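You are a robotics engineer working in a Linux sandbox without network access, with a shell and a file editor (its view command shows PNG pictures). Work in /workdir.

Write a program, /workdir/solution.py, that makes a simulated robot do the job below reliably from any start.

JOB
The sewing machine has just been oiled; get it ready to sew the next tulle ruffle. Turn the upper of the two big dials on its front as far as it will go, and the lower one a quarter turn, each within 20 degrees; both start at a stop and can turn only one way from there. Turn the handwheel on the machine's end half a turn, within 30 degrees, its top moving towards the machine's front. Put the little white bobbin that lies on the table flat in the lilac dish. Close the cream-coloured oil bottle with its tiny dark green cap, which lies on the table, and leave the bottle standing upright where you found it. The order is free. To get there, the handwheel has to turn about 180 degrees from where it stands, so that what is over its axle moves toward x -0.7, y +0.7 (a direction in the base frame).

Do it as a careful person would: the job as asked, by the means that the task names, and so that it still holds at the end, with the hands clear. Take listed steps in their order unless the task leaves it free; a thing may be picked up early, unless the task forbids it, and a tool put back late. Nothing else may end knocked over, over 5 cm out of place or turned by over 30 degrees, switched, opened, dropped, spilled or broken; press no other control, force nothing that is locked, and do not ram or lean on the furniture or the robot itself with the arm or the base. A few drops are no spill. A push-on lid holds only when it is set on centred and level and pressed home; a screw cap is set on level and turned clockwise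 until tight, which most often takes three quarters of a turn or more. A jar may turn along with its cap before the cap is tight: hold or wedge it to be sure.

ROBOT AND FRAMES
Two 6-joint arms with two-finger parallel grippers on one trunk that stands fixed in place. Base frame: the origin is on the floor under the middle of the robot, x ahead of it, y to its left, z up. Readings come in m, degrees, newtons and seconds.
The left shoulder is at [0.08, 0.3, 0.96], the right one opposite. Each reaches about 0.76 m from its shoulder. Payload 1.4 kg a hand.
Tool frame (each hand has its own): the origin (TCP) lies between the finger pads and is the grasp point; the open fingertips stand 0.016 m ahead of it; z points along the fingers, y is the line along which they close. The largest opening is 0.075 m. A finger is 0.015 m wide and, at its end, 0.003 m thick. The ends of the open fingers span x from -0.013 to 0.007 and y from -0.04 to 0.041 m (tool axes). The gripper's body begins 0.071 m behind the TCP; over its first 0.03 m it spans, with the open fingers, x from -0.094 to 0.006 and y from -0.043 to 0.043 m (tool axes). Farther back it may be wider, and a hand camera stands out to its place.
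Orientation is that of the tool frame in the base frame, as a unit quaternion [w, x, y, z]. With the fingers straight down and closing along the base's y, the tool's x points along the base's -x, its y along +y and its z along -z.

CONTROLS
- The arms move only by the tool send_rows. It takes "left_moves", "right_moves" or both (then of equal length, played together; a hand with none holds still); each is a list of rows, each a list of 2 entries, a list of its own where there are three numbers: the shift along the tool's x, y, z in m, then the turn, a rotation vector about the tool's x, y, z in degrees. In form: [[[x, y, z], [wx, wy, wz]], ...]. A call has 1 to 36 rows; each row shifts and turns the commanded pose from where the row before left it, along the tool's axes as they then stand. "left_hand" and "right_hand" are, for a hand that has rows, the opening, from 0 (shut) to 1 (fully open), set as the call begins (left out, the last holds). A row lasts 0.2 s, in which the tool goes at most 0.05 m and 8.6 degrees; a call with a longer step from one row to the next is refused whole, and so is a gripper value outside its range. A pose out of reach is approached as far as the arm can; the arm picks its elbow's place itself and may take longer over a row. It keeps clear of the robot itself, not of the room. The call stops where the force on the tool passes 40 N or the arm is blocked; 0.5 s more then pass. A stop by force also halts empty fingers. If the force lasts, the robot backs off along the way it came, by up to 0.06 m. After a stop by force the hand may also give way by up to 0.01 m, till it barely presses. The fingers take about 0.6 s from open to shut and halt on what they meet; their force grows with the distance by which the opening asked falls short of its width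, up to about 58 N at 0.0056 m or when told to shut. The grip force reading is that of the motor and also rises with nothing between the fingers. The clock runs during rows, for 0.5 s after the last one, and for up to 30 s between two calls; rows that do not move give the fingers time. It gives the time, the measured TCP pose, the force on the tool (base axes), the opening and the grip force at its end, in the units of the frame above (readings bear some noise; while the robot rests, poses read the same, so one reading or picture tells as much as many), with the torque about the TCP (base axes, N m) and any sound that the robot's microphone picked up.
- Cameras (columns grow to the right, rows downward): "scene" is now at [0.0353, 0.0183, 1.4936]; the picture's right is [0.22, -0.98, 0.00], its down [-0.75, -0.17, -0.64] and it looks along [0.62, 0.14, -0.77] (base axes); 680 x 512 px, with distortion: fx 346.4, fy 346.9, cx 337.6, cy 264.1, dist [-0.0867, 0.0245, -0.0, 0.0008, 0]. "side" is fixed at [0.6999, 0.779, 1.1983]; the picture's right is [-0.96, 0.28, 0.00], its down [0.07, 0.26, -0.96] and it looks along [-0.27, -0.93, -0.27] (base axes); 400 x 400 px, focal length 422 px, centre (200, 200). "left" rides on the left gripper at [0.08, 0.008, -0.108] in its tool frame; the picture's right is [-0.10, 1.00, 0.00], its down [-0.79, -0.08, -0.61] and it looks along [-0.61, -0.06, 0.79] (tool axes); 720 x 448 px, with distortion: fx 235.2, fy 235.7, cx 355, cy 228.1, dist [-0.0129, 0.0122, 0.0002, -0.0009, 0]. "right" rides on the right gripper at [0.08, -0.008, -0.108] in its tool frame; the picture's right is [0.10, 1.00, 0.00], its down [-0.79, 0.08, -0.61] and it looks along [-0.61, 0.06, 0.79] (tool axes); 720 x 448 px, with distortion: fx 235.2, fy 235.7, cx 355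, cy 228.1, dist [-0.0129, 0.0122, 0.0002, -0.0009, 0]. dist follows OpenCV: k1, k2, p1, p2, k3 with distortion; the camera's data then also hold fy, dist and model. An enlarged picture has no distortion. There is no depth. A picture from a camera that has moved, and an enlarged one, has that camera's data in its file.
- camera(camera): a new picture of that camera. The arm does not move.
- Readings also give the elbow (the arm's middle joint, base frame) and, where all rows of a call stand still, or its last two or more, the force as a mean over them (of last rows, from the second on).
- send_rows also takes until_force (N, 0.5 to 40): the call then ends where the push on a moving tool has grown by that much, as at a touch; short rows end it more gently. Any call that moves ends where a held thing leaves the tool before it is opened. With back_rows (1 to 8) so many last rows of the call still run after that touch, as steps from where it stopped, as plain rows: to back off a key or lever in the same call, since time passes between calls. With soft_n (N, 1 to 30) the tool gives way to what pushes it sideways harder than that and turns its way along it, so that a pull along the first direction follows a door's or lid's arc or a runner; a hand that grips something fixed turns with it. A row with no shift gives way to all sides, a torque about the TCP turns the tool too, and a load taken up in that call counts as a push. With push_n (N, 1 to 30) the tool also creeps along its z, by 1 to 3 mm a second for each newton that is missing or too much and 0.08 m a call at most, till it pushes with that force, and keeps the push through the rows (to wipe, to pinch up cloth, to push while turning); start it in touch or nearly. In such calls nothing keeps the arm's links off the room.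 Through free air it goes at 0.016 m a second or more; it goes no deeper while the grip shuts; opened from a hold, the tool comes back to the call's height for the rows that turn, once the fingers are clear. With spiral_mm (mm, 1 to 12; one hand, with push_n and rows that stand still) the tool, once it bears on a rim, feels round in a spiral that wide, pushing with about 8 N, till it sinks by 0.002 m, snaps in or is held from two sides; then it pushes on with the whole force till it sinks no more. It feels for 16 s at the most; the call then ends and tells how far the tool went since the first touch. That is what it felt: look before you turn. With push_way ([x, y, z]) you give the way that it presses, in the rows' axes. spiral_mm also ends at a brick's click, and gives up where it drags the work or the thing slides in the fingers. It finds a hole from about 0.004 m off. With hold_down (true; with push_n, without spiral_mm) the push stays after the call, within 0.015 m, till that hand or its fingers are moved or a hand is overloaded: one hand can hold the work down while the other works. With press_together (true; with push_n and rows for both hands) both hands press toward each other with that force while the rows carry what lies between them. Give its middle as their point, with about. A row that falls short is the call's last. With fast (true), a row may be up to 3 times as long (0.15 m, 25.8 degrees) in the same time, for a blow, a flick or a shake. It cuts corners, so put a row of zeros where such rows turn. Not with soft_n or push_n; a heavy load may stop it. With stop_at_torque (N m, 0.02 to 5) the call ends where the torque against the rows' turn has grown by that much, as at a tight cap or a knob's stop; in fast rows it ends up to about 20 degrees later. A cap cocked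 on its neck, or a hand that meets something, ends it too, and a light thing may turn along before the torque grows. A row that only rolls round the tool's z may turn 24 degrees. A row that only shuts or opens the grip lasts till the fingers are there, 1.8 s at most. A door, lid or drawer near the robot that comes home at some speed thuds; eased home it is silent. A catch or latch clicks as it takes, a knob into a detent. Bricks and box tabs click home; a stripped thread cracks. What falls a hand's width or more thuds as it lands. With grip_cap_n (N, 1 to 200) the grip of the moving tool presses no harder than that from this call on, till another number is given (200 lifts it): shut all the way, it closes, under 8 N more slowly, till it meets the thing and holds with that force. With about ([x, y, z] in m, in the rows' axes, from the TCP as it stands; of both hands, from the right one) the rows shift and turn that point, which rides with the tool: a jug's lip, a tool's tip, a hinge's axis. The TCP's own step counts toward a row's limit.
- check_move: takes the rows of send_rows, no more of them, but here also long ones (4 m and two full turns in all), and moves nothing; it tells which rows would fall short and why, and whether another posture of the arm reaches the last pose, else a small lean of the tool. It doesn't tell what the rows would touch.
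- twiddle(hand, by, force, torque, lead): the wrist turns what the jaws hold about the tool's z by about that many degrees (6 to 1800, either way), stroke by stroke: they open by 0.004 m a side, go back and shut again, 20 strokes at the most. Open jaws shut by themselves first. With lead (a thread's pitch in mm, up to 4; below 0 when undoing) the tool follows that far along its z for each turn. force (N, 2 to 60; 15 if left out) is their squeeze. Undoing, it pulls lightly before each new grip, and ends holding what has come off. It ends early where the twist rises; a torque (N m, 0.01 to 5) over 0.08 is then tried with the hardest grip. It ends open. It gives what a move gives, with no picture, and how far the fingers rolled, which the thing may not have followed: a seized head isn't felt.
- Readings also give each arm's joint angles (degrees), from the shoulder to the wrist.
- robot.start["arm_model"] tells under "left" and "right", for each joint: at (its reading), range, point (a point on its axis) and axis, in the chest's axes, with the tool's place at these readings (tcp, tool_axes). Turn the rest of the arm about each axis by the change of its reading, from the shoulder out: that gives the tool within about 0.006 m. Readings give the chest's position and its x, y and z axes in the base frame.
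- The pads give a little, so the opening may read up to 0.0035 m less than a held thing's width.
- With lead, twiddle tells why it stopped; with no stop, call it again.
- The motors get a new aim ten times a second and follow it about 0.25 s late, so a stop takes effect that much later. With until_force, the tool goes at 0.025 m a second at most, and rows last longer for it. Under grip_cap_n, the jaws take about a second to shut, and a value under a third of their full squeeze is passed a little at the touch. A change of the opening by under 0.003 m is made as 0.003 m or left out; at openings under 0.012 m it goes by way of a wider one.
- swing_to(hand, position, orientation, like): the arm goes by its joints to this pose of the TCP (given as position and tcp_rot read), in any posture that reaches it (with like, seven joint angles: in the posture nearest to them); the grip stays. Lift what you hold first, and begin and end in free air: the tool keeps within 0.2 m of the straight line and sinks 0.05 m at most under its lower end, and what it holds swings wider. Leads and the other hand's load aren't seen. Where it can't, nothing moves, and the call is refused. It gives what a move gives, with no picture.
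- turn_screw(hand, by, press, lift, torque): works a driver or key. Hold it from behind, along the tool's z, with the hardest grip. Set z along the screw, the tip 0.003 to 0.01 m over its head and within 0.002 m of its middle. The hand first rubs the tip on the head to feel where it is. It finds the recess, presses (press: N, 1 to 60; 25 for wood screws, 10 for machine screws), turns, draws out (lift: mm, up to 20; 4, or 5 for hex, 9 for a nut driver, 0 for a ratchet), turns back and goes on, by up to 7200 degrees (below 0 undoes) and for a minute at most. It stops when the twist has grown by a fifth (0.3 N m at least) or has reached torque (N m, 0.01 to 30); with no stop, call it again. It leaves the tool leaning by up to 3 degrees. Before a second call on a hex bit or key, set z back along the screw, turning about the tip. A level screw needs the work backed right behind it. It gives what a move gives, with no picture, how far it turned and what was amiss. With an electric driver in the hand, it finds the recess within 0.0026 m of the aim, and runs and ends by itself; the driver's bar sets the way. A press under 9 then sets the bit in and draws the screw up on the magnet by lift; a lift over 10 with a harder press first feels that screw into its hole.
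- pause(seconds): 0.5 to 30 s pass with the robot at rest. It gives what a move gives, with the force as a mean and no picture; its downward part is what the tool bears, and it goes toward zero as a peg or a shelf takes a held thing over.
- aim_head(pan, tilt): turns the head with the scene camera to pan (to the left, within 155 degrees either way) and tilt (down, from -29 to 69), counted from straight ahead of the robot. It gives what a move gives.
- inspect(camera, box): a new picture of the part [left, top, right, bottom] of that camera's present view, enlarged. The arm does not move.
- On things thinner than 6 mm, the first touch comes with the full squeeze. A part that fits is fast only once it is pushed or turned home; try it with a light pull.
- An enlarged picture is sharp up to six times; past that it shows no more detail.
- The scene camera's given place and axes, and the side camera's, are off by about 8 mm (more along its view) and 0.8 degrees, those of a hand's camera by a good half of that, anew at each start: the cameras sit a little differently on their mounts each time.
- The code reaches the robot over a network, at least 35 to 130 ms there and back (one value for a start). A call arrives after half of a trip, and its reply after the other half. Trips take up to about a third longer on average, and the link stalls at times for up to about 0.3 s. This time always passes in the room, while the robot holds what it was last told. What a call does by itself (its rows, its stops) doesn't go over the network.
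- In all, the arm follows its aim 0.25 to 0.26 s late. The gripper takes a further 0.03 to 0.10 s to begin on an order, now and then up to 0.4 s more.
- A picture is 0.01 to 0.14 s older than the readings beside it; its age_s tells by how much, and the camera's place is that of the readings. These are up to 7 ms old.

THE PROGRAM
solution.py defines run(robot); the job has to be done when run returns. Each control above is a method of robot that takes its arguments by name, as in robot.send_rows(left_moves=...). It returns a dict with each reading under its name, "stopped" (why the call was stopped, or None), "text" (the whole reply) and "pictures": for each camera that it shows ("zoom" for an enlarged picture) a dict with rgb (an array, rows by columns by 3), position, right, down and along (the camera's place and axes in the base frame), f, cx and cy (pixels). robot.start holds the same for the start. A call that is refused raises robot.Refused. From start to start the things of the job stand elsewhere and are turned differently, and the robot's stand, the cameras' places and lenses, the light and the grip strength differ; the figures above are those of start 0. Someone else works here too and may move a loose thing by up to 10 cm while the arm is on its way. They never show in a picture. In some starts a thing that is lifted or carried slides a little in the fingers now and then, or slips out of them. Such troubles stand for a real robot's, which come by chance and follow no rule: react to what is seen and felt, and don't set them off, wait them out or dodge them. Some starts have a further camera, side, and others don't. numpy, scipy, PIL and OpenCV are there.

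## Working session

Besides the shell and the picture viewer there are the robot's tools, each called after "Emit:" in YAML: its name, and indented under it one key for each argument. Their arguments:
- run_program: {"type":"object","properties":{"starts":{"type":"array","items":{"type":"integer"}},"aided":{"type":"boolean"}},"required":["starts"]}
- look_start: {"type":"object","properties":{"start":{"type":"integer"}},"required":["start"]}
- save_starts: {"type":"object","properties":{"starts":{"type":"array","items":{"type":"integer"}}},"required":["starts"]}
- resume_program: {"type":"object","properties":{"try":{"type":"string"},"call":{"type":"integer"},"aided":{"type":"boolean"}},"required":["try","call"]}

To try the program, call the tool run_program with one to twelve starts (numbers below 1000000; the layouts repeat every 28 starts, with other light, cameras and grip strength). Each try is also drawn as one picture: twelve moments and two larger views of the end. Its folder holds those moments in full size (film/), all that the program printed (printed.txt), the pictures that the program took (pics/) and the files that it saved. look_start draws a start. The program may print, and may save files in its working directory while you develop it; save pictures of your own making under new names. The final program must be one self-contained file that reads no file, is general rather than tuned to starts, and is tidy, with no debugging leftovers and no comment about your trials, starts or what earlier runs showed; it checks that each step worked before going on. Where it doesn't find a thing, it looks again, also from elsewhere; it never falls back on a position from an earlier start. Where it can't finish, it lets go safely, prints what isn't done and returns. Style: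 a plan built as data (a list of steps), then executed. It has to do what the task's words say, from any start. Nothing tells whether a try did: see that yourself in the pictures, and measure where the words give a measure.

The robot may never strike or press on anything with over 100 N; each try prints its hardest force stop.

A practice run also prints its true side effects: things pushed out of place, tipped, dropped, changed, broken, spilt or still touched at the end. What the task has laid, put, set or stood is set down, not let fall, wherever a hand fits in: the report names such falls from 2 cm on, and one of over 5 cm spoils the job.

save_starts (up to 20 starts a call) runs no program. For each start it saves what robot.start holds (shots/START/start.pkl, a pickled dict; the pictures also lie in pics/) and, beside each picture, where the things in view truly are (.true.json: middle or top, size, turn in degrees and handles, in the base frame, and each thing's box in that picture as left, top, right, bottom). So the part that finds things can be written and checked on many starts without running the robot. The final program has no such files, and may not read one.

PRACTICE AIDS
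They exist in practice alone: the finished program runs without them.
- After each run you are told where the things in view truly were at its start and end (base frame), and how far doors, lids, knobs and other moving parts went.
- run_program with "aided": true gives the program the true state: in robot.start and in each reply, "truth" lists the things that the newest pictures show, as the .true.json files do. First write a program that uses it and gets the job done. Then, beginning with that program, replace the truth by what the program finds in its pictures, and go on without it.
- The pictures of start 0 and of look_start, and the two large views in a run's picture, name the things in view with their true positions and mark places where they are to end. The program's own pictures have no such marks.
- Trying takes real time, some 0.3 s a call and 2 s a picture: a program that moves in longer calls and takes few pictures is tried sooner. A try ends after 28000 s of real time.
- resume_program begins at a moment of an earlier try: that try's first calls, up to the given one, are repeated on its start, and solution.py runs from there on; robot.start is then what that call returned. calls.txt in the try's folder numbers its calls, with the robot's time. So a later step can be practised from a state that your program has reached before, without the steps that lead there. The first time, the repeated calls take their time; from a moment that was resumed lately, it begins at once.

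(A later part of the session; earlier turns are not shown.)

```bash
cd /workdir && cat src/p2_see.py src/p3_things.py
```

```text
# ---------------------------------------------------------------- calibration

def fingertip_error(view, point, axes, width):
    """How far the hand camera sits from its given place, from the outlines of the open fingers."""
    corner, pitch = np.array([0.006, 0.0, 0.016]), 1e-4
    camera = (view.position - point) @ axes
    sight = unit((corner - camera) * [1, 0, 1])
    upward = np.array([sight[2], 0, -sight[0]])
    across, along = np.arange(-0.012, 0.012, pitch), np.arange(0.01, -0.014, -pitch)
    found = []
    for sign in (-1, 1):
        outward = np.array([0, sign, 0])
        patch = corner + (width / 2 + across[None, :, None]) * outward + along[:, None, None] * upward
        grey = view.sample(view.rgb.mean(2), point + patch @ axes.T, 255)
        finger, backdrop = np.percentile(grey[-40:], 15), np.percentile(grey[:40], 30)
        labels, count = ndimage.label(grey < (finger + backdrop) / 2)
        if backdrop < 1.5 * finger or not count:
            return None
        outline = labels == np.bincount(labels.ravel())[1:].argmax() + 1
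        top = outline.any(1).argmax()
        if not 0 < top < len(along) - 20:
            return None
        inner = outline[top + 10:top + 20].argmax(1).mean()
        found.append(corner + (width / 2 + across[0] + inner * pitch) * outward + along[top] * upward)
    span = found[1] - found[0]
    error = corner - camera - (np.mean(found, 0) - camera) * width / np.linalg.norm(span)
    return error if abs(span @ upward) < 0.003 and np.linalg.norm(error) < 0.015 else None


def wood_grain(view, points):
    """The table's grain as seen from above, with even contrast, and where it is visible."""
    colour = view.sample(view.rgb, points) + 4
    red, green, blue = np.moveaxis(blur(colour, 1), -1, 0)
    wood = ndimage.binary_erosion((red > 1.3 * blue) & (red > 1.1 * green) & (red > 25), iterations=2)
    level = np.log(colour[..., 0] + colour[..., 1])

    def mean(image, sigma):
        return blur(image * wood, sigma) / (blur(wood, sigma) + 1e-3)

    detail = mean(level, 1) - mean(level, 5)
    return (wood * detail / np.sqrt(mean(detail ** 2, 8) + 1e-5)).astype(np.float32), wood


def register(view, reference):
    """Correct a hand view's camera so that it sees the table's grain where the reference does."""
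    xs, ys, half = np.arange(0.08, 0.85, 0.0015), np.arange(-0.3, 0.5, 0.0015), 18
    points = grid(xs, ys, [TABLE]).reshape(len(xs), len(ys), 3)
    known, known_wood = wood_grain(reference, points)
    fitted = view
    for reach, slack in ((32, 6.0), (8, 1.5), (4, 1.0)):
        seen, seen_wood = wood_grain(fitted, points)
        padded = np.pad(known, reach)
        pixels, places = [], []
        for i, j in grid(np.arange(half, len(xs) - half, 14), np.arange(half, len(ys) - half, 14)):
            patch = np.s_[i - half:i + half + 1, j - half:j + half + 1]
            if seen_wood[patch].mean() < 0.6 or known_wood[patch].mean() < 0.3:
                continue
            around = padded[i - half:i + half + 2 * reach + 1, j - half:j + half + 2 * reach + 1]
            match = cv2.matchTemplate(around, seen[patch], cv2.TM_CCORR_NORMED)
            a, b = np.unravel_index(match.argmax(), match.shape)
            if match[a, b] > 0.5 and 0 < min(a, b) and max(a, b) < 2 * reach:
                lines = np.array([match[a - 1:a + 2, b], match[a, b - 1:b + 2]])
                peak = [a, b] + (lines[:, 2] - lines[:, 0]) / (2 * lines @ [-1, 2, -1] + 1e-9)
                pixels.append(fitted.project(points[i, j]))
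                places.append(points[i, j] + np.r_[peak - reach, 0] * 0.0015)
        if len(places) < 12:
            return None

        def misses(x):
            moved = view.moved(x[:3] / 1000, rotation_matrix(x[3:]))
            return 1000 * (moved.at_height(pixels, TABLE) - places)[:, :2]

        x = np.r_[1000 * (fitted.position - view.position), rotation_vector(fitted.axes @ view.axes.T)]
        for scale in (3 * slack, slack):
            x = minimise(lambda x: np.r_[misses(x).ravel(), x[:3] / 15, x[3:] / 4], x, scale)
        fitted = view.moved(x[:3] / 1000, rotation_matrix(x[3:]))
    agreeing = np.linalg.norm(misses(x), axis=1) < 1.5
    return fitted if agreeing.sum() >= 15 and agreeing.mean() > 0.6 else None


# ---------------------------------------------------------------- round things

@dataclass(frozen=True)
class Colour:
    """Ranges of coolness, pinkness and lightness, as logarithms relative to the table's wood."""
    coolness: tuple
    pinkness: tuple
    lightness: tuple

    def likeness(self, view):
        low, high = np.array([self.coolness, self.pinkness, self.lightness], np.float32).T
        depth = np.minimum(view.tones - low, high - view.tones) / np.float32([0.16, 0.1, 0.25])
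        return np.clip(depth.min(-1) + 0.5, 0, 1)


WOOD = Colour((-0.6, 0.35), (-0.2, 0.3), (-1.2, 0.8))
WHITE = Colour((0.5, 1.1), (-0.08, 0.26), (0.1, 2.0))
GREY = Colour((0.5, 1.1), (-0.08, 0.26), (-0.5, 0.6))
LILAC = Colour((0.5, 1.2), (0.21, 0.7), (-0.5, 0.9))
CREAM = Colour((0.25, 0.68), (-0.25, 0.1), (0.15, 2.0))
GREEN = Colour((0.35, 1.5), (-1.0, -0.04), (-2.8, 0.1))
DARK = Colour((-3.0, 3.0), (-3.0, 3.0), (-5.0, 0.1))
BLACK = Colour((0.4, 1.3), (-0.1, 0.4), (-3.0, -0.3))


@dataclass(frozen=True)
class Shape:
    """A round thing: its colours, its radius at some heights, and rings that show a telltale colour."""
    name: str
    colours: tuple
    profile: tuple
    telltales: tuple

    def edge(self, sight):
        """Points and outward normals of the outline seen from a direction, in axes near, sideways and along."""
        radii, heights = np.array([(0, self.profile[0][1]), *self.profile, (0, self.profile[-1][1])]).T
        bearings = np.arccos(np.clip(np.diff(radii) * sight[2] / (np.diff(heights) * sight[0] + 1e-12), -1, 1))
        knots = np.stack([np.repeat(radii, 2)[1:-1], np.repeat(heights, 2)[1:-1], np.repeat(bearings, 2)], -1)
        radius, height, bearing = np.concatenate(np.linspace(knots[:-1], knots[1:], 60, False, axis=1)).T
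        points = np.stack([radius * np.cos(bearing), radius * np.sin(bearing), height], -1)
        normals = np.cross(np.diff(points, axis=0), sight)
        lengths = np.cumsum(np.linalg.norm(normals, axis=1) * (points[1:, 1] > 1e-6))
        chosen = np.searchsorted(lengths, np.arange(0.5, lengths[-1] / self.spacing) * self.spacing)
        points, normals = points[chosen], unit(normals[chosen])
        rays = points[:, None] + np.linspace(0.1, 2, 20)[:, None] * self.radius * sight
        inside = np.interp(rays[..., 2], heights, radii, 0, 0) - np.linalg.norm(rays[..., :2], axis=-1)
        visible = inside.max(1) < 0.01 * self.radius
        return [np.vstack([half[visible], half[visible] * [1, -1, 1]]) for half in (points, normals)]

    @property
    def spacing(self):
        return self.radius / (4 if self.telltales else 10)

    @property
    def radius(self):
        return max(radius for radius, _ in self.profile)

    @property
    def middle(self):
        return (self.profile[0][1] + self.profile[-1][1]) / 2

    def outline(self, foot, axis, eye):
        """Points and outward normals of the outline, for any array of places."""
        sight = unit(eye - foot - self.middle * axis)
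        side = unit(np.cross(axis, sight))
        axes = np.stack(np.broadcast_arrays(np.cross(side, axis), side, axis), -2)
        points, normals = self.edge(unit(apply(axes, sight).reshape(-1, 3).mean(0)))
        return foot[..., None, :] + points @ axes, normals @ axes


BOBBIN = Shape('bobbin', (WHITE,), ((0.0101, 0.0), (0.0101, 0.0118)), ((DARK, 0.0005, 0.0118), (WHITE, 0.007, 0.0118)))
DISH = Shape('dish', (LILAC,), ((0.034, 0.021), (0.034, 0.021)), ((LILAC, 0.028, 0.021),))
SAUCER = Shape('saucer', (WHITE,), ((0.073, 0.027), (0.073, 0.027)), ((WHITE, 0.05, 0.027),))
BOTTLE = Shape('oil bottle', (CREAM, WHITE, GREEN), ((0.0215, 0.0), (0.0215, 0.102)),
               ((CREAM, 0.012, 0.108), (GREEN, 0.02, 0.018)))
NECK = Shape('nozzle', (CREAM,), ((0.0215, 0.085), (0.0215, 0.102), (0.011, 0.112), (0.011, 0.123), (0.0047, 0.123), (0.002, 0.137)), ())
CAP = Shape('cap', (GREEN,), ((0.007, 0.0), (0.0044, 0.015)), ((GREEN, 0.002, 0.011),))


def contrast(view, shape, feet, axis=UP, ground=WOOD):
    """How well a shape stands out from the ground at each of some places, from 0 to 1."""
    like = np.max([colour.likeness(view) for colour in shape.colours], 0)
    around = ground.likeness(view)
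    apart = np.maximum(around, 0.4 * (1 - like))
    points, normals = shape.outline(feet, axis, view.position)
    gaps = np.maximum(np.array([0.12, 0.35]) * shape.radius, view.pixel_size(feet.reshape(-1, 3).mean(0)))
    return np.mean([view.sample(like * (1 - around / 2), points - gap * normals)
                    * view.sample(apart, points + gap * normals, 0.4) for gap in gaps], (0, -1))


def search(view, shape, near, reach, height=TABLE, ground=WOOD):
    """The likeliest place of an upright shape's foot within reach of a point, and its score."""
    stride = max(int(0.1 * shape.radius / view.pixel_size(near)), 1)
    level = shape.telltales[0][2]
    pixels = grid(*(np.arange(0, size, stride) for size in view.size))
    feet = view.at_height(pixels, height + level) - level * UP
    feet = feet[(np.linalg.norm((feet - near)[:, :2], axis=1) < reach) & (view.rays(pixels)[:, 2] < 0)]
    scores = np.ones(len(feet))
    for colour, radius, level in shape.telltales:
        seen = view.sample(colour.likeness(view), feet[:, None] + ring(radius, 8) + level * UP).mean(1)
        scores *= np.minimum(seen / (0.2 if shape.radius > radius > 0.9 * shape.radius else 0.8), 1)
        feet, scores = feet[scores > 0.3], scores[scores > 0.3]
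    if not len(feet):
        return None, 0.0
    scores *= np.concatenate([contrast(view, shape, part, ground=ground)
                              for part in np.array_split(feet, len(feet) // 4000 + 1)])
    return feet[scores.argmax()], scores.max()


def strongest_edges(view, points, normals, reach):
    """Pixels of the sharpest change of colour across an outline, and how sharp it is."""
    steps = np.linspace(-reach, reach, 25)
    colours = view.sample(view.smooth, points[:, None] + steps[:, None] * normals[:, None], np.nan)
    slopes = np.nan_to_num(np.linalg.norm(colours[:, 2:] - colours[:, :-2], axis=-1))
    peaks = np.maximum(slopes - 0.7 * slopes.max(1, keepdims=True), 0)
    peaks *= np.abs(np.arange(23) - slopes.argmax(1)[:, None]) <= 3
    shifts = peaks @ steps[1:-1] / (peaks.sum(1) + 1e-9)
    return view.project(points + shifts[:, None] * normals), slopes.max(1)


def trace(view, shape, foot, axis=UP, freedom=(10, 10, 0, 0), hidden=None):
    """Fit a shape to the edges in a view; freedom is in mm along x, y and z and degrees of tilt.

    Returns the foot, the axis and the share of the outline that lies on an edge.
    """
    scale = np.array(freedom, float)[[0, 1, 2, 3, 3, 3]]

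    def pose(x):
        return foot + x[:3] * scale[:3] / 1000, rotation_matrix(x[3:] * scale[3:])

    def misses(x):
        place, rotation = pose(x)
        return np.sum((view.project(place + local @ rotation.T) - pixels) * ways, -1)

    x = np.zeros(6)
    for reach in np.array([0.3, 0.15, 0.08]) * shape.radius:
        place, rotation = pose(x)
        points, normals = shape.outline(place, rotation @ axis, view.position)
        pixel = view.pixel_size(points.mean(0))
        pixels, sharpness = strongest_edges(view, points, normals, max(reach, 2 * pixel))
        seen = view.shows(points, 3) & (sharpness > 0.15 * np.percentile(sharpness, 80))
        if hidden:
            seen &= ~hidden(points)
        ways = unit(view.project(points + 1e-4 * normals) - view.project(points)) * pixel / max(reach / 3, pixel)
        local, pixels, ways = (points[seen] - place) @ rotation, pixels[seen], ways[seen]
        x = minimise(lambda x: np.r_[misses(x), x / 2], x, step=0.003)
    place, rotation = pose(x)
    return place, rotation @ axis, np.sum(np.abs(misses(x)) < 1.5) / len(points)
```

```bash
cd /workdir && cat src/p4_machine.py src/p5_room.py
```

```text
# ---------------------------------------------------------------- the sewing machine

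@dataclass
class Frame:
    """A place with its axes. The machine's stands on the floor under the handwheel: front, end, up."""
    origin: np.ndarray
    axes: np.ndarray

    def at(self, local):
        return self.origin + np.asarray(local) @ self.axes.T

    def local(self, points):
        return (points - self.origin) @ self.axes


def lettering(*strokes):
    """Points along pen strokes on the machine's front, given as sideways and upward mm in turn."""
    points = []
    for stroke in strokes:
        corners = np.reshape(stroke, (-1, 2))
        lengths = np.r_[0, np.cumsum(np.linalg.norm(np.diff(corners, axis=0), axis=1))]
        marks = np.linspace(0, lengths[-1], int(lengths[-1]) + 2)
        points.append(np.stack([0 * marks] + [np.interp(marks, lengths, column) for column in corners.T], -1))
    return np.vstack(points) / 1000


@dataclass(eq=False)
class Knob:
    """A turning control in the machine's frame, with the ink on its face at angle zero.

    The fingers take it across a width, that deep behind its face: by its rib if the width is small, else by its rim.
    """
    name: str
    centre: np.ndarray
    axis: np.ndarray
    width: float
    depth: float
    ink: np.ndarray

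    @property
    def ribbed(self):
        return self.width < 0.01

    @property
    def opening(self):
        return 0.02 if self.ribbed else FULL_OPENING

    def marks(self, angle):
        return self.centre + self.ink @ np.swapaxes(turn(self.axis, angle), -1, -2)


FRONT, END = np.eye(3)[:2]
UPPER_DIAL = Knob('upper dial', np.array([0.0867, -0.069, 0.971]), FRONT, 0.058, 0.012, lettering(
    [-1.9, 21.4, 0.5, 22.8, 0.5, 16.6], [-2, 16.6, 2.6, 16.6],
    [17.2, 12.4, 18.5, 12.7, 19.7, 11.8, 20.1, 10.4, 19.4, 9.3, 18, 9.3, 15.5, 10.2, 13.4, 10.3, 15.3, 6.4],
    [15.8, -6.7, 14.5, -7.1, 13.8, -8.6, 14, -10.2, 15.2, -10.7, 16.7, -10.2, 17.2, -11.7, 18.5, -12.2,
     19.8, -11.2, 20.1, -9.8, 19.4, -8.9],
    [-2.5, -17.8, 2.7, -17.8, -0.8, -22.7, -1.1, -16.1]))
LOWER_DIAL = Knob('lower dial', np.array([0.0892, -0.066, 0.873]), FRONT, 0.007, 0.004, lettering(
    [0, 20, 0, 28.5], [16.7, 2.8, 19.6, -3, 22.7, 2.9, 25.6, -3, 28.5, 2.8],
    [-2.5, -20, -2.5, -21.5, 3.3, -22.8, -2.5, -24, -2.5, -28.4]))
HANDWHEEL = Knob('handwheel', np.array([0.0, 0.03, 0.964]), END, 0.074, 0.021, np.linspace(0.022, 0.03, 9)[:, None] * UP)
DIALS = UPPER_DIAL, LOWER_DIAL
WHEEL_RIM = Shape('handwheel', (WHITE,), ((0.036, -0.027), (0.037, -0.008), (0.031, -0.003)), ())
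LABELS = np.vstack([
    [0.0671, -0.069, 1.005] + lettering(
        [-7.6, 8.3, -7.6, 5.3, -5.6, 5.3], [-2.4, 8.2, -4.5, 8.2, -4.5, 5.3, -2.3, 5.3],
        [-1.2, 5.2, -1.2, 8.2, 1.2, 5.2, 1.2, 8.2], [5, 8, 2.7, 7.8, 2.7, 5.7, 5.2, 5.5], [6.2, 8.2, 8.8, 8.2],
        [7.5, 8.2, 7.5, 5.2], [9.9, 8.3, 9.9, 5.2], [12.3, 8.3, 12.3, 5.2], [1.3, 3.2, 3.6, 3.2, 2.4, 1.2]),
    [0.0671, -0.066, 0.92] + lettering(
        [-4.2, 6.6, -6.6, 6.5, -4.1, 4.2, -6.7, 3.8], [-3.1, 6.8, -0.2, 6.8], [-1.7, 6.8, -1.7, 3.4],
        [0.9, 7, 0.9, 3.4], [2, 6.8, 4.9, 6.8], [3.5, 6.8, 3.5, 3.4], [8.8, 6.4, 6, 6.4, 6, 4, 8.8, 4],
        [10.2, 7, 10.2, 3.4], [13, 7, 13, 3.4], [2, 1.8, 4.4, 1.8, 3.2, -0.3])])
PANEL = np.array([0.08, -0.068, 0.93])
SWITCH = np.array([0.044, 0.005, 0.861])
FRONT_HEADING = 135.0
WORKSPACE = np.array([0.42, 0.08, TABLE])


def match_patches(view, patches, origins, axes):
    """How well all patches of a model, each a colour with points, match at each of some origins."""
    scores = np.ones(len(origins))
    for likeness, points in patches:
        alive = scores > 0.02
        scores[alive] *= view.sample(likeness, origins[alive, None] + points @ axes.T).mean(1)
    return scores


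def search_machine(view):
    """The machine's rough frame, from its white end face with the black switch, and the match."""
    black, white = BLACK.likeness(view), WHITE.likeness(view)
    patches = [(black, SWITCH + grid([-0.003, 0.003], [0], [-0.008, 0.008])),
               (white, SWITCH + grid([-0.018, 0.018], [-0.004], [-0.025, 0.0, 0.025])),
               (white, grid([-0.04, 0.0, 0.04], [0.0], [0.835, 0.9, 1.0])),
               (white, grid([0.067], [-0.02, -0.1, -0.2, -0.3], [0.985])),
               (WOOD.likeness(view), grid([0.02, 0.04], [0.02, 0.035], [TABLE]))]
    switches = view.at_height(np.argwhere(black * blur(white, 0.015 / view.pixel_size(WORKSPACE)) > 0.2)[:, ::-1], SWITCH[2])
    switches = switches[np.linalg.norm(switches[:, :2], axis=1) < 1.1]
    best, frame = 0.0, None
    for heading in FRONT_HEADING + np.arange(-12, 13, 4):
        axes = turn(UP, heading)
        scores = match_patches(view, patches, switches - axes @ SWITCH, axes) * (1 - abs(heading - FRONT_HEADING) / 100)
        if len(scores) and scores.max() > best:
            best, frame = scores.max(), Frame(switches[scores.argmax()] - axes @ SWITCH, axes)
    return frame, best


def search_sprays(view, machine):
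    """Frames of the spray bottles beside the machine, from their white heads; x is the way they spray."""
    white = blur(WHITE.likeness(view), 0.002 / view.pixel_size(WORKSPACE))
    patches = [(white, grid([-0.03, -0.01, 0.01, 0.02], [0], [0.965, 0.983])),
               (white, grid([0.035], [0], [0.967, 0.98])), (white, grid([-0.036], [0], [0.95, 0.965])),
               (white, grid([-0.013], [0], [0.94, 0.92, 0.9, 0.88])),
               (1 - white, grid([-0.05], [0], [0.95, 0.965, 0.98])), (1 - white, grid([0.047], [0], [0.965, 0.98])),
               (1 - white, grid([-0.036], [0], [0.997])), (1 - white, grid([-0.04], [0], [0.93])),
               (1 - white / 2, grid([-0.025, 0.0, 0.025], [0], [0.997])),
               (1 - white, grid([0.04, 0.05], [0], [0.94, 0.95]))]
    origins = machine.at(grid(np.arange(-0.25, 0.3, 0.002), np.arange(0.06, 0.45, 0.002), [0.0]))
    headings = np.arange(0, 360, 10)
    scores = np.array([match_patches(view, patches, origins, turn(UP, heading)) for heading in headings])
    found = []
    while scores.max() > 0.45:
        k, best = np.unravel_index(scores.argmax(), scores.shape)
        found.append(Frame(origins[best], turn(UP, headings[k])))
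        scores[:, np.linalg.norm(origins - origins[best], axis=1) < 0.055] = 0
    return found


def inkiness(view, near):
    """For each pixel, how much darker it is than the light ground around it, if it is part of a thin line."""
    pixel = 1000 * view.pixel_size(near)
    red = blur(view.rgb[..., 0], max(0.6, 0.15 / pixel))
    brush = cv2.getStructuringElement(cv2.MORPH_ELLIPSE, (int(3.5 / pixel) | 1,) * 2)
    paper = cv2.morphologyEx(red, cv2.MORPH_CLOSE, brush)
    return (1 - red / (paper + 1)) * (paper > 0.3 * np.percentile(red, 90))


def read_knob(view, machine, knob, slack=0.0005):
    """A knob's angle from the ink on it, and by what share that beats any quite different angle."""
    centre, angles = machine.at(knob.centre), np.arange(360.0)
    ink = blur(np.clip(inkiness(view, centre) - 0.06, 0, 0.25), slack / view.pixel_size(centre))
    matches = view.sample(ink, machine.at(knob.marks(angles))).mean(1)
    angle = angles[matches.argmax()]
    return angle, 1 - (matches[np.abs(wrap(angles - angle)) > 25].max() + 0.002) / (matches.max() + 0.002)


def fit_panel(view, machine, reach):
    """Fit the print around the dials: the machine's frame, the dials' angles and each part's match."""
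    middle = machine.at(PANEL)
    pixel, ink = 1000 * view.pixel_size(middle), inkiness(view, middle)
    ink = ink > np.clip(0.45 * np.percentile(ink, 99.7), 0.15, 0.25)
    outside, inside = (ndimage.distance_transform_edt(mask) * pixel for mask in (~ink, ink))
    distance = blur(outside + np.maximum(0.4 - inside, 0), 0.25 / pixel)
    nearness = np.exp(-outside ** 2 / 4.5)
    steps, angles = np.arange(-reach, reach + 1e-6, 0.0015), np.arange(0, 360, 8)
    sight = unit(middle - view.position)
    sideways = unit(np.cross(sight, UP))
    shifts = grid(steps, steps, [-0.6 * reach, 0, 0.6 * reach]) @ [sideways, np.cross(sight, sideways), sight]

    def inked(local):
        return view.sample(nearness, machine.at(local) + shifts.reshape(-1, *[1] * (local.ndim - 1), 3)).mean(-1)

    scores = inked(LABELS[::3]) - 0.5 * inked(LABELS[::3] + 0.009 * UP)
    best = np.argsort(-scores)[:300]
    shifts, scores, turns = shifts[best], scores[best], []
    for dial in DIALS:
        matches = inked(dial.marks(angles)[:, ::2])
        scores += matches.max(1) - np.median(matches, 1)
        turns.append(angles[matches.argmax(1)])

    def frame(x):
        axes = rotation_matrix(x[3:6]) @ machine.axes
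        return Frame(middle + x[:3] / 1000 - axes @ PANEL, axes)

    def misses(x):
        parts = [LABELS] + [dial.marks(angle) for dial, angle in zip(DIALS, x[6:])]
        return [view.sample(distance, frame(x).at(part), 5.0) for part in parts]

    x = np.r_[1000 * shifts[scores.argmax()], 0, 0, 0, np.array(turns)[:, scores.argmax()]]
    for slack in (1.5, 0.6, 0.6):
        x = minimise(lambda x: np.r_[np.concatenate(misses(x)), x[:3] / 15, x[3:6] / 4], x, slack)
        x[6:] = [read_knob(view, frame(x), dial, slack / 1000)[0] for dial in DIALS]
    return frame(x), x[6:], np.array([np.mean(part < 1.0) for part in misses(x)])


# ---------------------------------------------------------------- keeping clear

BASE = Frame(np.zeros(3), np.eye(3))
PARKED = {'left': np.array([-50.0, -35, 145, -20, 90, 0]), 'right': np.array([-10.0, -35, 145, -20, 90, 0])}
FINGER_BALLS = np.array([
    (0.002, 0.012, 0.004), (0.002, 0.0, 0.004), (-0.008, 0.0, 0.004), (0.001, -0.015, 0.006), (-0.02, -0.015, 0.006),
    (0.0, -0.035, 0.009), (-0.02, -0.035, 0.009), (-0.04, -0.035, 0.009), (-0.005, -0.058, 0.013),
    (-0.03, -0.058, 0.013), (-0.055, -0.058, 0.013), (-0.085, -0.062, 0.01)])
HAND_BALLS = np.array(
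    [(x, y, -0.085, 0.018) for x in (-0.01, -0.044, -0.078) for y in (-0.028, 0.028)]
    + [(-0.044, 0.0, z, 0.033) for z in (-0.11, -0.14, -0.17)]
    + [(x, 0.0, -0.122, 0.01) for x in (0.01, 0.035, 0.06)])


@dataclass
class Block:
    """A box in a frame, with its edges along z rounded."""
    frame: Frame
    low: tuple
    high: tuple
    rounding: float = 0.0

    def distance(self, points):
        local = self.frame.local(points)
        beyond = np.maximum(self.low - local, local - self.high)
        flat = beyond[..., :2] + self.rounding
        sideways = np.linalg.norm(np.maximum(flat, 0), axis=-1) + np.minimum(flat.max(-1), 0) - self.rounding
        return (np.hypot(np.maximum(sideways, 0), np.maximum(beyond[..., 2], 0))
                + np.minimum(np.maximum(sideways, beyond[..., 2]), 0))


class Heap:
    """The black cloth in front of the machine, taken to rise from its edge towards its middle."""

    def __init__(self, view, machine):
        self.corner, self.pitch = np.array([0.0, -0.3]), 0.005
        points = grid(*(start + self.pitch * np.arange(220) for start in self.corner), [TABLE + 0.01]).reshape(220, 220, 3)
        front, end, _ = np.moveaxis(machine.local(points), -1, 0)
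        black = (blur(view.sample(BLACK.likeness(view), points), 1.5) > 0.4) & (front > 0.1) & (end < 0.05) & (points[..., 0] > 0.2)
        labels, _ = ndimage.label(ndimage.binary_fill_holes(ndimage.binary_closing(black, iterations=3)))
        cloth = labels == np.bincount(labels.ravel(), minlength=2)[1:].argmax() + 1
        self.inside = self.pitch * (ndimage.distance_transform_edt(cloth) - ndimage.distance_transform_edt(~cloth))

    def distance(self, points):
        cells = np.moveaxis((points[..., :2] - self.corner) / self.pitch, -1, 0)
        inside = ndimage.map_coordinates(self.inside, cells, order=1, mode='nearest')
        above = points[..., 2] - TABLE - np.clip(0.015 + 0.6 * inside, 0.015, 0.105)
        return np.where(inside > 0, above, np.hypot(inside, np.maximum(above, 0)))


def post(foot, radius, height, axes=np.eye(3)):
    return Block(Frame(foot, axes), (-radius, -radius, 0), (radius, radius, height), radius)


def machine_blocks(machine):
    def knob(control, radius, depth, proud):
        axis = machine.axes @ control.axis
        axes = np.stack([UP, np.cross(axis, UP), axis], 1)
        return [post(machine.at(control.centre) - depth * axis, radius, depth + proud, axes)]

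    return {'machine': [Block(machine, (-0.06, -0.38, TABLE), (0.067, 0.0, 1.022), 0.01),
                        Block(machine, (-0.07, -0.38, TABLE), (0.09, 0.003, 0.828), 0.01),
                        Block(machine, (-0.045, -0.38, 1.0), (0.045, -0.01, 1.04)),
                        Block(machine, (-0.045, -0.2, 1.0), (-0.01, -0.085, 1.1)),
                        Block(machine, (0.035, 0.0, 0.845), (0.053, 0.009, 0.877))],
            UPPER_DIAL.name: knob(UPPER_DIAL, 0.029, 0.02, 0.005),
            LOWER_DIAL.name: knob(LOWER_DIAL, 0.037, 0.022, 0.005),
            HANDWHEEL.name: knob(HANDWHEEL, 0.037, 0.03, 0.0)}


def spray_blocks(frame):
    return [Block(frame, (-0.04, -0.04, TABLE), (0.014, 0.04, 0.89), 0.026),
            Block(frame, (-0.033, -0.028, 0.89), (0.007, 0.028, 0.93), 0.019),
            Block(frame, (-0.043, -0.014, 0.92), (0.042, 0.014, 0.982), 0.005)]


def body_balls(arm, joints, width):
    """Centres and radii of balls that cover the fingers (first), the hand and the forearm."""
    x, z, radius = np.repeat(FINGER_BALLS, 2, 0).T
    fingers = np.stack([x, np.tile([-1, 1], len(FINGER_BALLS)) * (width / 2 + radius), z, radius], -1)
    hand = np.vstack([fingers, HAND_BALLS, np.r_[arm.mount.position + [0.007, 0, -0.01], 0.021]])
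    point, axes, pivots, spindles = arm.chain(joints)
    outward = np.sign(np.sum(spindles[..., 4, :] * (pivots[..., 4, :] - pivots[..., 5, :]), -1, keepdims=True))
    forearm = [pivots[..., 3, :] + share * (pivots[..., 2, :] - pivots[..., 3, :]) for share in (0, 0.25, 0.5, 0.75, 1)]
    links = np.stack([pivots[..., 4, :] + 0.025 * outward * spindles[..., 4, :]] + forearm, -2)
    centres = point[..., None, :] + hand[:, :3] @ np.swapaxes(axes, -1, -2)
    return np.concatenate([centres, links], -2), np.r_[hand[:, 3], 0.04, [0.045] * 5]


class Room:
    """What the arms must keep clear of, by name, and ways around it."""

    def __init__(self):
        self.blocks = {'table': [Block(BASE, (0.1, -0.6, 0.0), (1.5, 1.5, TABLE))],
                       'stand': [Block(BASE, (-0.3, -0.45, 0.0), (0.125, 0.45, 0.87))]}

    def clearance(self, arm, joints, width=None, touch=()):
        """The gap to the nearest obstacle in each posture; the fingers' ends may meet those in touch."""
        centres, radii = body_balls(arm, joints, arm.width if width is None else width)
        gaps = np.full(centres.shape[:-1], 1.0)
        for name, blocks in self.blocks.items():
            first = 16 if name in touch else 0
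            for block in blocks:
                gaps[..., first:] = np.minimum(gaps[..., first:], block.distance(centres[..., first:, :]))
        return (gaps - radii).min(-1)

    def route(self, arm, goal, margin=0.025):
        """Postures to pass through on the shortest clear way to a goal, the goal included."""
        ends = np.array([arm.joints, goal])
        points, axes = arm.forward(ends)
        end_gaps = self.clearance(arm, ends)
        nodes = [ends, [PARKED[arm.side]]]
        for end, point, facing in zip(ends, points, axes):
            ways = grid([0, 0.04, 0.1, 0.18], [0, 0.04, 0.1, 0.2])[1:] @ [-facing[:, 2], UP]
            joints, reached = arm.inverse(point + ways, facing, end)
            nodes.append(joints[reached])
        nodes = np.vstack(nodes)
        nodes = np.vstack([nodes, [nodes[0] + share * (nodes[1] - nodes[0]) + lift
                                   for share in (0.3, 0.7) for lift in ([0, -20, 0, 0, 0, 0], [0, -30, 20, 0, 0, 0])]])

        def clear(a, b):
            path = np.linspace(a, b, int(np.abs(a - b).max() / 1.5) + 3)
            away = np.linalg.norm(arm.forward(path)[0][:, None] - points, axis=-1)
            needed = np.minimum((end_gaps - 0.003 + 0.08 * away).min(1), margin)
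            return np.all(self.clearance(arm, path) >= needed)

        queue, settled = [(0.0, 0.0, [0])], set()
        while queue:
            _, cost, way = heapq.heappop(queue)
            if way[-1] in settled or len(way) > 1 and not clear(nodes[way[-2]], nodes[way[-1]]):
                continue
            if way[-1] == 1:
                return nodes[way[1:]]
            settled.add(way[-1])
            for k in set(range(len(nodes))) - settled:
                further = cost + 10 + np.linalg.norm(nodes[k] - nodes[way[-1]])
                heapq.heappush(queue, (further + np.linalg.norm(nodes[k] - goal), further, way + [k]))
        raise Trouble(f'the {arm.side} arm has no clear way')

    def travel(self, arm, goal, speed=0.2):
        for joints in self.route(arm, goal):
            arm.follow(joints, speed)
```

```bash
cd /workdir && cat src/p6_bench.py src/p7_knobs.py src/p8_things.py src/x_util.py mk.sh off.py t29.py
```

```text
# ---------------------------------------------------------------- the workbench

class Bench:
    """The robot and what it has seen of the table. The head camera's view of the table is the common frame."""

    def __init__(self, robot):
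        self.robot, self.room = robot, Room()
        self.arms = [Arm(robot, side) for side in PARKED]
        self.wide = self.reference = self.machine = None
        self.places, self.registered = {}, set()

    def glance(self, point=None, span=None):
        """A picture from the head, enlarged around a point if one is given."""
        if point is None:
            return View.of(self.robot.camera(camera='scene')['pictures']['scene'])
        return View.of(self.robot.inspect(camera='scene', box=self.wide.box_around(point, span))['pictures']['zoom'])

    def park(self):
        for arm in self.arms:
            if np.abs(arm.joints - PARKED[arm.side]).max() > 10:
                self.room.travel(arm, PARKED[arm.side])

    def reachable(self, arm, points, axes, margin=0.015, width=None, touch=()):
        """Postures for an array of poses, and which of them are reached and clear."""
        joints, reached = arm.inverse(points, axes)
        return joints, reached & (self.room.clearance(arm, joints, width, touch) > margin)

    def visit(self, arm, points, axes):
        """Go to the first of some poses that is reached and clear."""
        joints, usable = self.reachable(arm, points, axes)
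        if not usable.any():
            raise Trouble(f'the {arm.side} arm has no room to work')
        self.room.travel(arm, joints.reshape(-1, 6)[usable.argmax()])

    def register(self, arm):
        """Calibrate an arm on the table's grain, unless that has been done."""
        for point, heading, dip in WOOD_VIEWS[arm.side]:
            if arm.side not in self.registered:
                self.visit(arm, point, pointing(heading, dip))
                view = arm.look()
                fitted = register(view, self.reference)
                if fitted:
                    arm.calibrate(view, fitted)
                    self.registered.add(arm.side)
        if arm.side not in self.registered:
            raise Trouble(f'the {arm.side} camera does not recognise the table')


WOOD_VIEWS = {'left': [((0.42, 0.15, 0.95), -20, 60), ((0.36, 0.25, 0.95), 0, 60), ((0.46, 0.1, 0.97), -40, 70)],
              'right': [((0.42, 0.08, 0.95), 40, 60), ((0.36, 0.15, 0.95), 60, 60), ((0.46, 0.0, 0.97), 20, 70)]}


def survey(bench):
    """Clear the view, then measure the machine and everything that stands around it."""
    for arm in bench.arms:
        arm.anchor()
        arm.slide(arm.point + 0.08 * UP, speed=0.2)
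        arm.follow(PARKED[arm.side])
        error = fingertip_error(arm.look(arm.point + arm.axes @ FINGERTIP, 0.11), arm.point, arm.axes, arm.width)
        if error is not None:
            arm.mount_error = error
    bench.robot.aim_head(pan=5, tilt=58)
    bench.wide = bench.glance()
    bench.reference = bench.glance(WORKSPACE, 0.55)
    rough, _ = search_machine(bench.wide)
    view = bench.glance(rough.at([0.05, -0.03, 0.92]), 0.24)
    fitted, _, matches = fit_panel(view, rough, 0.012)
    axes = turn(UP, np.degrees(np.arctan2(fitted.axes[1, 0], fitted.axes[0, 0])))
    bench.machine = Frame(view.at_height(view.project(fitted.at(PANEL)), PANEL[2]) - axes @ PANEL, axes)
    blocks = bench.room.blocks
    blocks.update(machine_blocks(bench.machine))
    blocks['sprays'] = [block for frame in search_sprays(bench.wide, bench.machine) for block in spray_blocks(frame)]
    blocks['cloth'] = [Heap(bench.wide, bench.machine)]
    for shape, posts in ((SAUCER, [(0.074, 0.028)]), (DISH, [(0.034, 0.021)]), (BOTTLE, [(0.022, 0.112), (0.011, 0.137)])):
        foot, _ = search(bench.wide, shape, WORKSPACE, 0.45)
        foot = bench.places[shape.name] = trace(bench.glance(foot + shape.middle * UP, 0.2), shape, foot)[0]
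        blocks[shape.name] = [post(foot, *size) for size in posts]


# ---------------------------------------------------------------- turning the knobs

STANDOFF = 0.035


def plan_stroke(bench, arm, knob, angle, wanted):
    """The best single stroke on a knob that stands at an angle: its worth, its degrees and its first pose."""
    axis, centre = bench.machine.axes @ knob.axis, bench.machine.at(knob.centre)
    across, pad = np.cross(UP, axis), FINGERTIP / (1 if knob.ribbed else 2)
    leans = grid(np.arange(-14, 15, 7), np.arange(-24, 25, 6), [0]) if knob.ribbed else grid([0], np.arange(-70, 71, 10), [0])
    leaning = rotation_matrix(leans)
    square = np.stack([np.cross(axis, across), across, -axis], 1)
    axes = turn(axis, angle + np.sign(wanted) * np.arange(0, 360, 5)) @ (square @ leaning)[:, None]
    sinks = knob.depth - np.abs(leaning[:, 2]) @ (FINGERTIP - pad + [0.007, knob.width / 2, 0])
    points = centre - sinks[:, None, None] * axis - axes @ pad
    free = bench.reachable(arm, points, axes, 0.007, knob.opening, (knob.name, 'machine'))[1]
    free &= bench.reachable(arm, points - STANDOFF * axes[..., 2], axes, 0.007, knob.opening, (knob.name,))[1]
    steps = min(int(np.ceil(abs(wanted) / 5)), 19)
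    lengths = np.minimum(5 * (np.cumprod([np.roll(free, -k, 1) for k in range(steps + 1)], 0).sum(0) - 1), abs(wanted))
    if knob.ribbed:
        lengths[:, np.arange(72) % 36 > 0] = 0
    strain = np.linalg.norm(leans, axis=1, keepdims=True) ** 2 / (12 if knob.ribbed else 200)
    worth = np.where(lengths > 0, lengths + 100 - strain, 0)
    best = np.unravel_index(worth.argmax(), worth.shape)
    return worth[best], np.sign(wanted) * lengths[best], points[best], axes[best]


def sight_panel(bench, arm):
    """Calibrate an arm on the print around the dials."""
    machine = bench.machine
    arm.grip(FULL_OPENING)
    bench.visit(arm, machine.at(PANEL + [0.07, 0.0, 0.005]), np.array([pointing(-45, dip) for dip in (15, 25, 35)]))
    for reach in (0.025, 0.008, 0.008):
        view = arm.look(machine.at(PANEL), 0.2)
        seen, _, matches = fit_panel(view, machine, reach)
        rotation = machine.axes @ seen.axes.T
        shift = machine.origin + rotation @ (view.position - seen.origin) - view.position
        print('panel', matches.round(2), (shift * 1000).round(1), rotation_vector(rotation).round(1))
        if matches.min() > 0.7:
            arm.calibrate(view, view.moved(shift, rotation))
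            if np.linalg.norm(shift) < 0.004:
                return
    raise Trouble('the print around the dials is not recognised')


def sight_wheel(bench, arm):
    """Calibrate an arm on the handwheel's outline."""
    centre, axis = bench.machine.at(HANDWHEEL.centre), bench.machine.axes @ HANDWHEEL.axis
    view = arm.look(centre - 0.015 * axis, 0.13)
    seen, _, share = trace(view, WHEEL_RIM, centre, axis, (6, 6, 6, 0))
    print('wheel', ((seen - centre) @ bench.machine.axes * 1000).round(1), share)
    arm.calibrate(view, view.moved(centre - seen, np.eye(3)))


def stroke(bench, arm, knob, degrees, point, axes):
    """Take hold of a knob, turn it and let go; returns how far the hand has turned."""
    axis, centre = bench.machine.axes @ knob.axis, bench.machine.at(knob.centre)
    outside = point - STANDOFF * axes[:, 2]
    arm.grip(knob.opening)
    bench.room.travel(arm, arm.inverse(outside, axes)[0])
    if knob is HANDWHEEL:
        print(' out', truth_now(arm, *KN));sight_wheel(bench, arm)
    arm.settle(point - 0.6 * STANDOFF * axes[:, 2])
    arm.slide(point, axes, 0.03)
    print(' in', ((arm.point - point) @ axes * 1000).round(1), arm.read('wrist_force'), truth_now(arm, *KN))
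    arm.grip(0, 25)
    print(' grip', arm.width, ((arm.point - point) @ axes * 1000).round(1), arm.read('wrist_force'))
    held, facing = arm.point, arm.axes
    centre = centre + facing[:, 1] * ((held - centre) @ facing[:, 1])
    turns = turn(axis, np.linspace(0, degrees, int(abs(degrees) / 5) + 2)[1:])
    arm.follow(arm.trail(centre + turns @ (held - centre), turns @ facing), 0.1)
    turned = rotation_vector(arm.axes @ facing.T) @ axis
    print(' turned', degrees, turned.round(1), arm.width, arm.read('wrist_force'), arm.read('wrist_torque'), truth_now(arm, *KN))
    arm.grip(knob.opening)
    arm.slide(arm.point - STANDOFF * arm.axes[:, 2])
    return turned


def turn_knob(bench, knob, goal):
    angle = 0.0
    arm = max(bench.arms, key=lambda arm: plan_stroke(bench, arm, knob, angle, goal - angle)[0])
    bench.register(arm)
    if knob in DIALS:
        sight_panel(bench, arm)
    else:
        _, _, point, axes = plan_stroke(bench, arm, knob, angle, goal - angle)
        bench.visit(arm, point - np.array([[0.07], [0.09], [0.05]]) * axes[:, 2] + 0.025 * bench.machine.axes[:, 0], axes)
        sight_wheel(bench, arm)
        sight_wheel(bench, arm)
    while abs(goal - angle) > 4:
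        worth, *plan = plan_stroke(bench, arm, knob, angle, goal - angle)
        print(knob.name, arm.side, worth, plan[0], plan[2][:, 2], plan[2][:, 0])
        if not worth:
            raise Trouble(f'no hand can take the {knob.name}')
        angle += stroke(bench, arm, knob, *plan)
    arm.grip(FULL_OPENING)
    bench.park()


# ---------------------------------------------------------------- carrying small things

HOVER = 0.07


def pinch_point(axes, foot):
    """Where the tool stands when the fingers' ends are around an upright thing, level with its foot."""
    level = np.abs(axes[..., 2, 0])
    tip = np.stack([0.005 * level - 0.001, 0 * level, 0.016 + 0 * level], -1)
    return foot - apply(axes, tip) + ((0.007 - tip[..., 0]) * level)[..., None] * UP


def plan_pinch(bench, arm, dip, foot, opening, touch, slants=(0.0, 0.5, 1.0)):
    """The best way to pinch at a place with some dip: its worth, the tool's axes and the way out."""
    axes = turn(UP, np.arange(-120, 121, 5)) @ pointing(0, dip)
    ways = unit([(1 - slant) * UP - slant * axes[:, :, 2] for slant in slants])
    points = pinch_point(axes, foot) + np.linspace(0, HOVER, 4)[:, None, None, None] * ways
    joints, reached = arm.inverse(points, axes)
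    gaps = bench.room.clearance(arm, joints, opening, touch).min(0)
    strain = np.sum((joints[0, ..., 3:] - [0, 90, 0]) ** 2, -1) / 5e6 + 0.002 * ~arm.allowed(joints, -6).all(0)
    worth = np.where(reached.all(0), np.minimum(gaps, 0.025) - strain - 0.003 * np.array(slants)[:, None], -1)
    best = np.unravel_index(worth.argmax(), worth.shape)
    return worth[best], axes[best[1]], ways[best]
np.set_printoptions(precision=4,suppress=True,linewidth=200)
KN=('stitch length dial','stitch pattern dial','handwheel','starch spray bottle')
def truth_now(A,*names):
    T=A.robot.camera(camera='scene').get('truth',[])
    return [t['now'] if 'now' in t else (t['centre'],t['yaw'],t['tilt']) for n in names for t in T if t['name']==n and 'top' not in t]
import pickle
_D={}
def keep(k,v,A=None,**kw):
    _D[k]=dict(view={a:getattr(v,a) for a in View.__dataclass_fields__},**kw)
    if A: _D[k].update(point=A.point,axes=A.axes,width=A.width,joints=A.joints,offset=A.offset,mount_error=A.mount_error)
    pickle.dump(_D,open('data.pkl','wb'));return v
def mm(x): return (np.asarray(x)*1000).round(1)
CN=('oil bottle cap','machine oil bottle')
_LOG=[];_cmd=Arm.command
def _logged(self,aims,opening=None,**o):
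    a0,m0=self.aim.copy(),self.motors
    try: _cmd(self,aims,opening,**o)
    finally:
        _LOG.append((self.side,a0,m0,np.array(aims),self.motors,self.read('wrist_force')));pickle.dump(_LOG,open('log.pkl','wb'))
        extra={k:v for k,v in self.reading.items() if 'sound' in k.lower() and v}
        if extra or 'click' in self.reading['text'] or 'thud' in self.reading['text'] or 'crack' in self.reading['text']: print('SOUND',extra,[l for l in self.reading['text'].split('\n') if any(w in l for w in('click','thud','crack','sound'))])
Arm.command=_logged
def revive(robot,s):
    import types
    st=pickle.load(open(f'/workdir/shots/{s}/start.pkl','rb'));b=Bench(types.SimpleNamespace(start=st));b.robot=robot
    for A in b.arms: A.robot,A.reading=robot,robot.start;A.anchor()
    return b
cd /workdir; cat src/p[1-9]*.py src/x_util.py $1 > solution.py; python -m py_compile solution.py
import glob
DEBUG=[]
for f in sorted(glob.glob('/workdir/src/p[1-9]*.py'))+['/workdir/src/x_util.py']: exec(compile(open(f).read(),f,'exec'))
from dd import *
import truth,time,types,json
def V(D,k): return View(**{a:b for a,b in D[k]['view'].items() if a in View.__dataclass_fields__})
def fake(s): return types.SimpleNamespace(start=truth.start(s))
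RUNS=[('011_start%d'%s,s) for s in(0,6,14,22,34,27)]
def pic(path):
    d=json.load(open(path[:-4]+'.json'));d['rgb']=cv2.imread(path)[...,::-1].copy();return View.of(d)
def draw(v,pts,col=(255,0,0),im=None,k=1):
    im=cv2.resize(v.rgb,None,fx=k,fy=k,interpolation=cv2.INTER_CUBIC) if im is None else im
    for u in (v.project(pts).reshape(-1,2)+.5)*k-.5: cv2.circle(im,(int(round(u[0])),int(round(u[1]))),1,col,-1)
    return im
def crop(v,im,p,span,k=1,size=260):
    u=(v.project(p)+.5)*k-.5;h=span/2/v.pixel_size(p)*k
    M=np.array([[size/2/h,0,size/2-u[0]*size/2/h],[0,size/2/h,size/2-u[1]*size/2/h]]);return cv2.warpAffine(im,M,(size,size),flags=cv2.INTER_CUBIC)
def tworld(s,cloth=True):
    T=truth.things(s);M=Frame(np.array(T['handwheel']['pivot'])*[1,1,0],turn(UP,135));room=Room();B=room.blocks;B.update(machine_blocks(M))
    B['sprays']=spray_blocks(Frame(M.at([-.069,.168,0]),turn(UP,87)))+spray_blocks(Frame(M.at([-.013,.228,0]),turn(UP,83)))
    f=lambda n:np.array(T[n]['centre'])*[1,1,0]+[0,0,.75]
    B['saucer']=[post(M.at([.12,.078,.75]),.074,.028)];B['dish']=[post(f('lilac dish'),.034,.021)];B['oil bottle']=[post(f('machine oil bottle'),.022,.112),post(f('machine oil bottle'),.011,.137)]
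    if cloth: B['cloth']=[post(M.at([.3,-.17,.75]),.16,.035),post(M.at([.3,-.19,.75]),.09,.1)]
    return M,room,f
def tbench(s):
    b=Bench(fake(s));b.machine,b.room,f=tworld(s,False)
    v=View.of(truth.start(s)['pictures']['scene'])
    global _H
    if '_H' not in globals():
        v=pic(sorted(glob.glob('runs/011_start0/pics/0*_scene.png'))[1]);M0=search_machine(v)[0];_H=(Heap(v,M0),M0)
    import copy;H=copy.copy(_H[0]);H.corner=H.corner+(b.machine.origin-_H[1].origin)[:2];b.room.blocks['cloth']=[H]
    return b,f
def D(run): return pickle.load(open(f'/workdir/runs/{run}/data.pkl','rb'))
exec(open('off.py').read())
def mk(x):
    h0,r1,h1,r2,h2,h3,r4,h4,h5,r6=np.array(x)/1000
    return Shape('n',(CREAM,),((.0215,.07),(.0215,h0),(r1,h1),(r2,h2),(r2,h3),(r4,h4),(r4*.97,h5),(r6,.137)),())
x=np.array([96,19.4,102,10.7,110,121.9,4.8,124.3,126.5,2.1]);Vs=[]
for r,bot,ks in(('017_start0',[.4851,-.1452,.7572],('nozzle175','nozzle147','bottle147')),('017_start5',[.4022,-.0922,.7516],('nozzle175','over','bottle147'))):
  d=D(r)
  for k in ks:
    v=V(d,k);f=np.array(bot)
    for i in range(3): f,_,sh=trace(v,mk(x),f,UP,(10,10,10,0))
    Vs.append([v,f,np.array(bot)])
def cost(x,S=None):
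    S=mk(x);o=[]
    for v,f,_ in Vs:
        P,N=S.outline(f,UP,v.position);px,sharp=strongest_edges(v,P,N,.0012);ok=v.shows(P,3)&(sharp>.2*np.percentile(sharp,80))
        o.append(np.minimum(np.linalg.norm(px-v.project(P),axis=1)*v.pixel_size(f+.12*UP)*1000,.6)[ok].mean())
    return np.mean(o)
for it,st in enumerate((.6,.4,.3,.2,.15,.1,.1)):
    c=cost(x)
    for k in range(len(x)):
        for s in(st,-st):
            while True:
                y=x.copy();y[k]+=s*(1 if k in(1,3,6,9) else 2);cy=cost(y)
                if cy<c-1e-4: x,c=y,cy
                else: break
    for e in Vs: e[1],_,sh=trace(e[0],mk(x),e[1],UP,(10,10,10,0))
    print(x.round(1),round(c,3))
ims=[]
for v,f,b in Vs:
    print(mm(f-b),trace(v,mk(x),f,UP,(10,10,10,0))[2]);im=draw(v,mk(x).outline(f,UP,v.position)[0],k=2);ims.append(crop(v,im,f+.11*UP,.075,2,420)[::-1,::-1].copy())
mont(ims,'/tmp/m.png',3,1)
```

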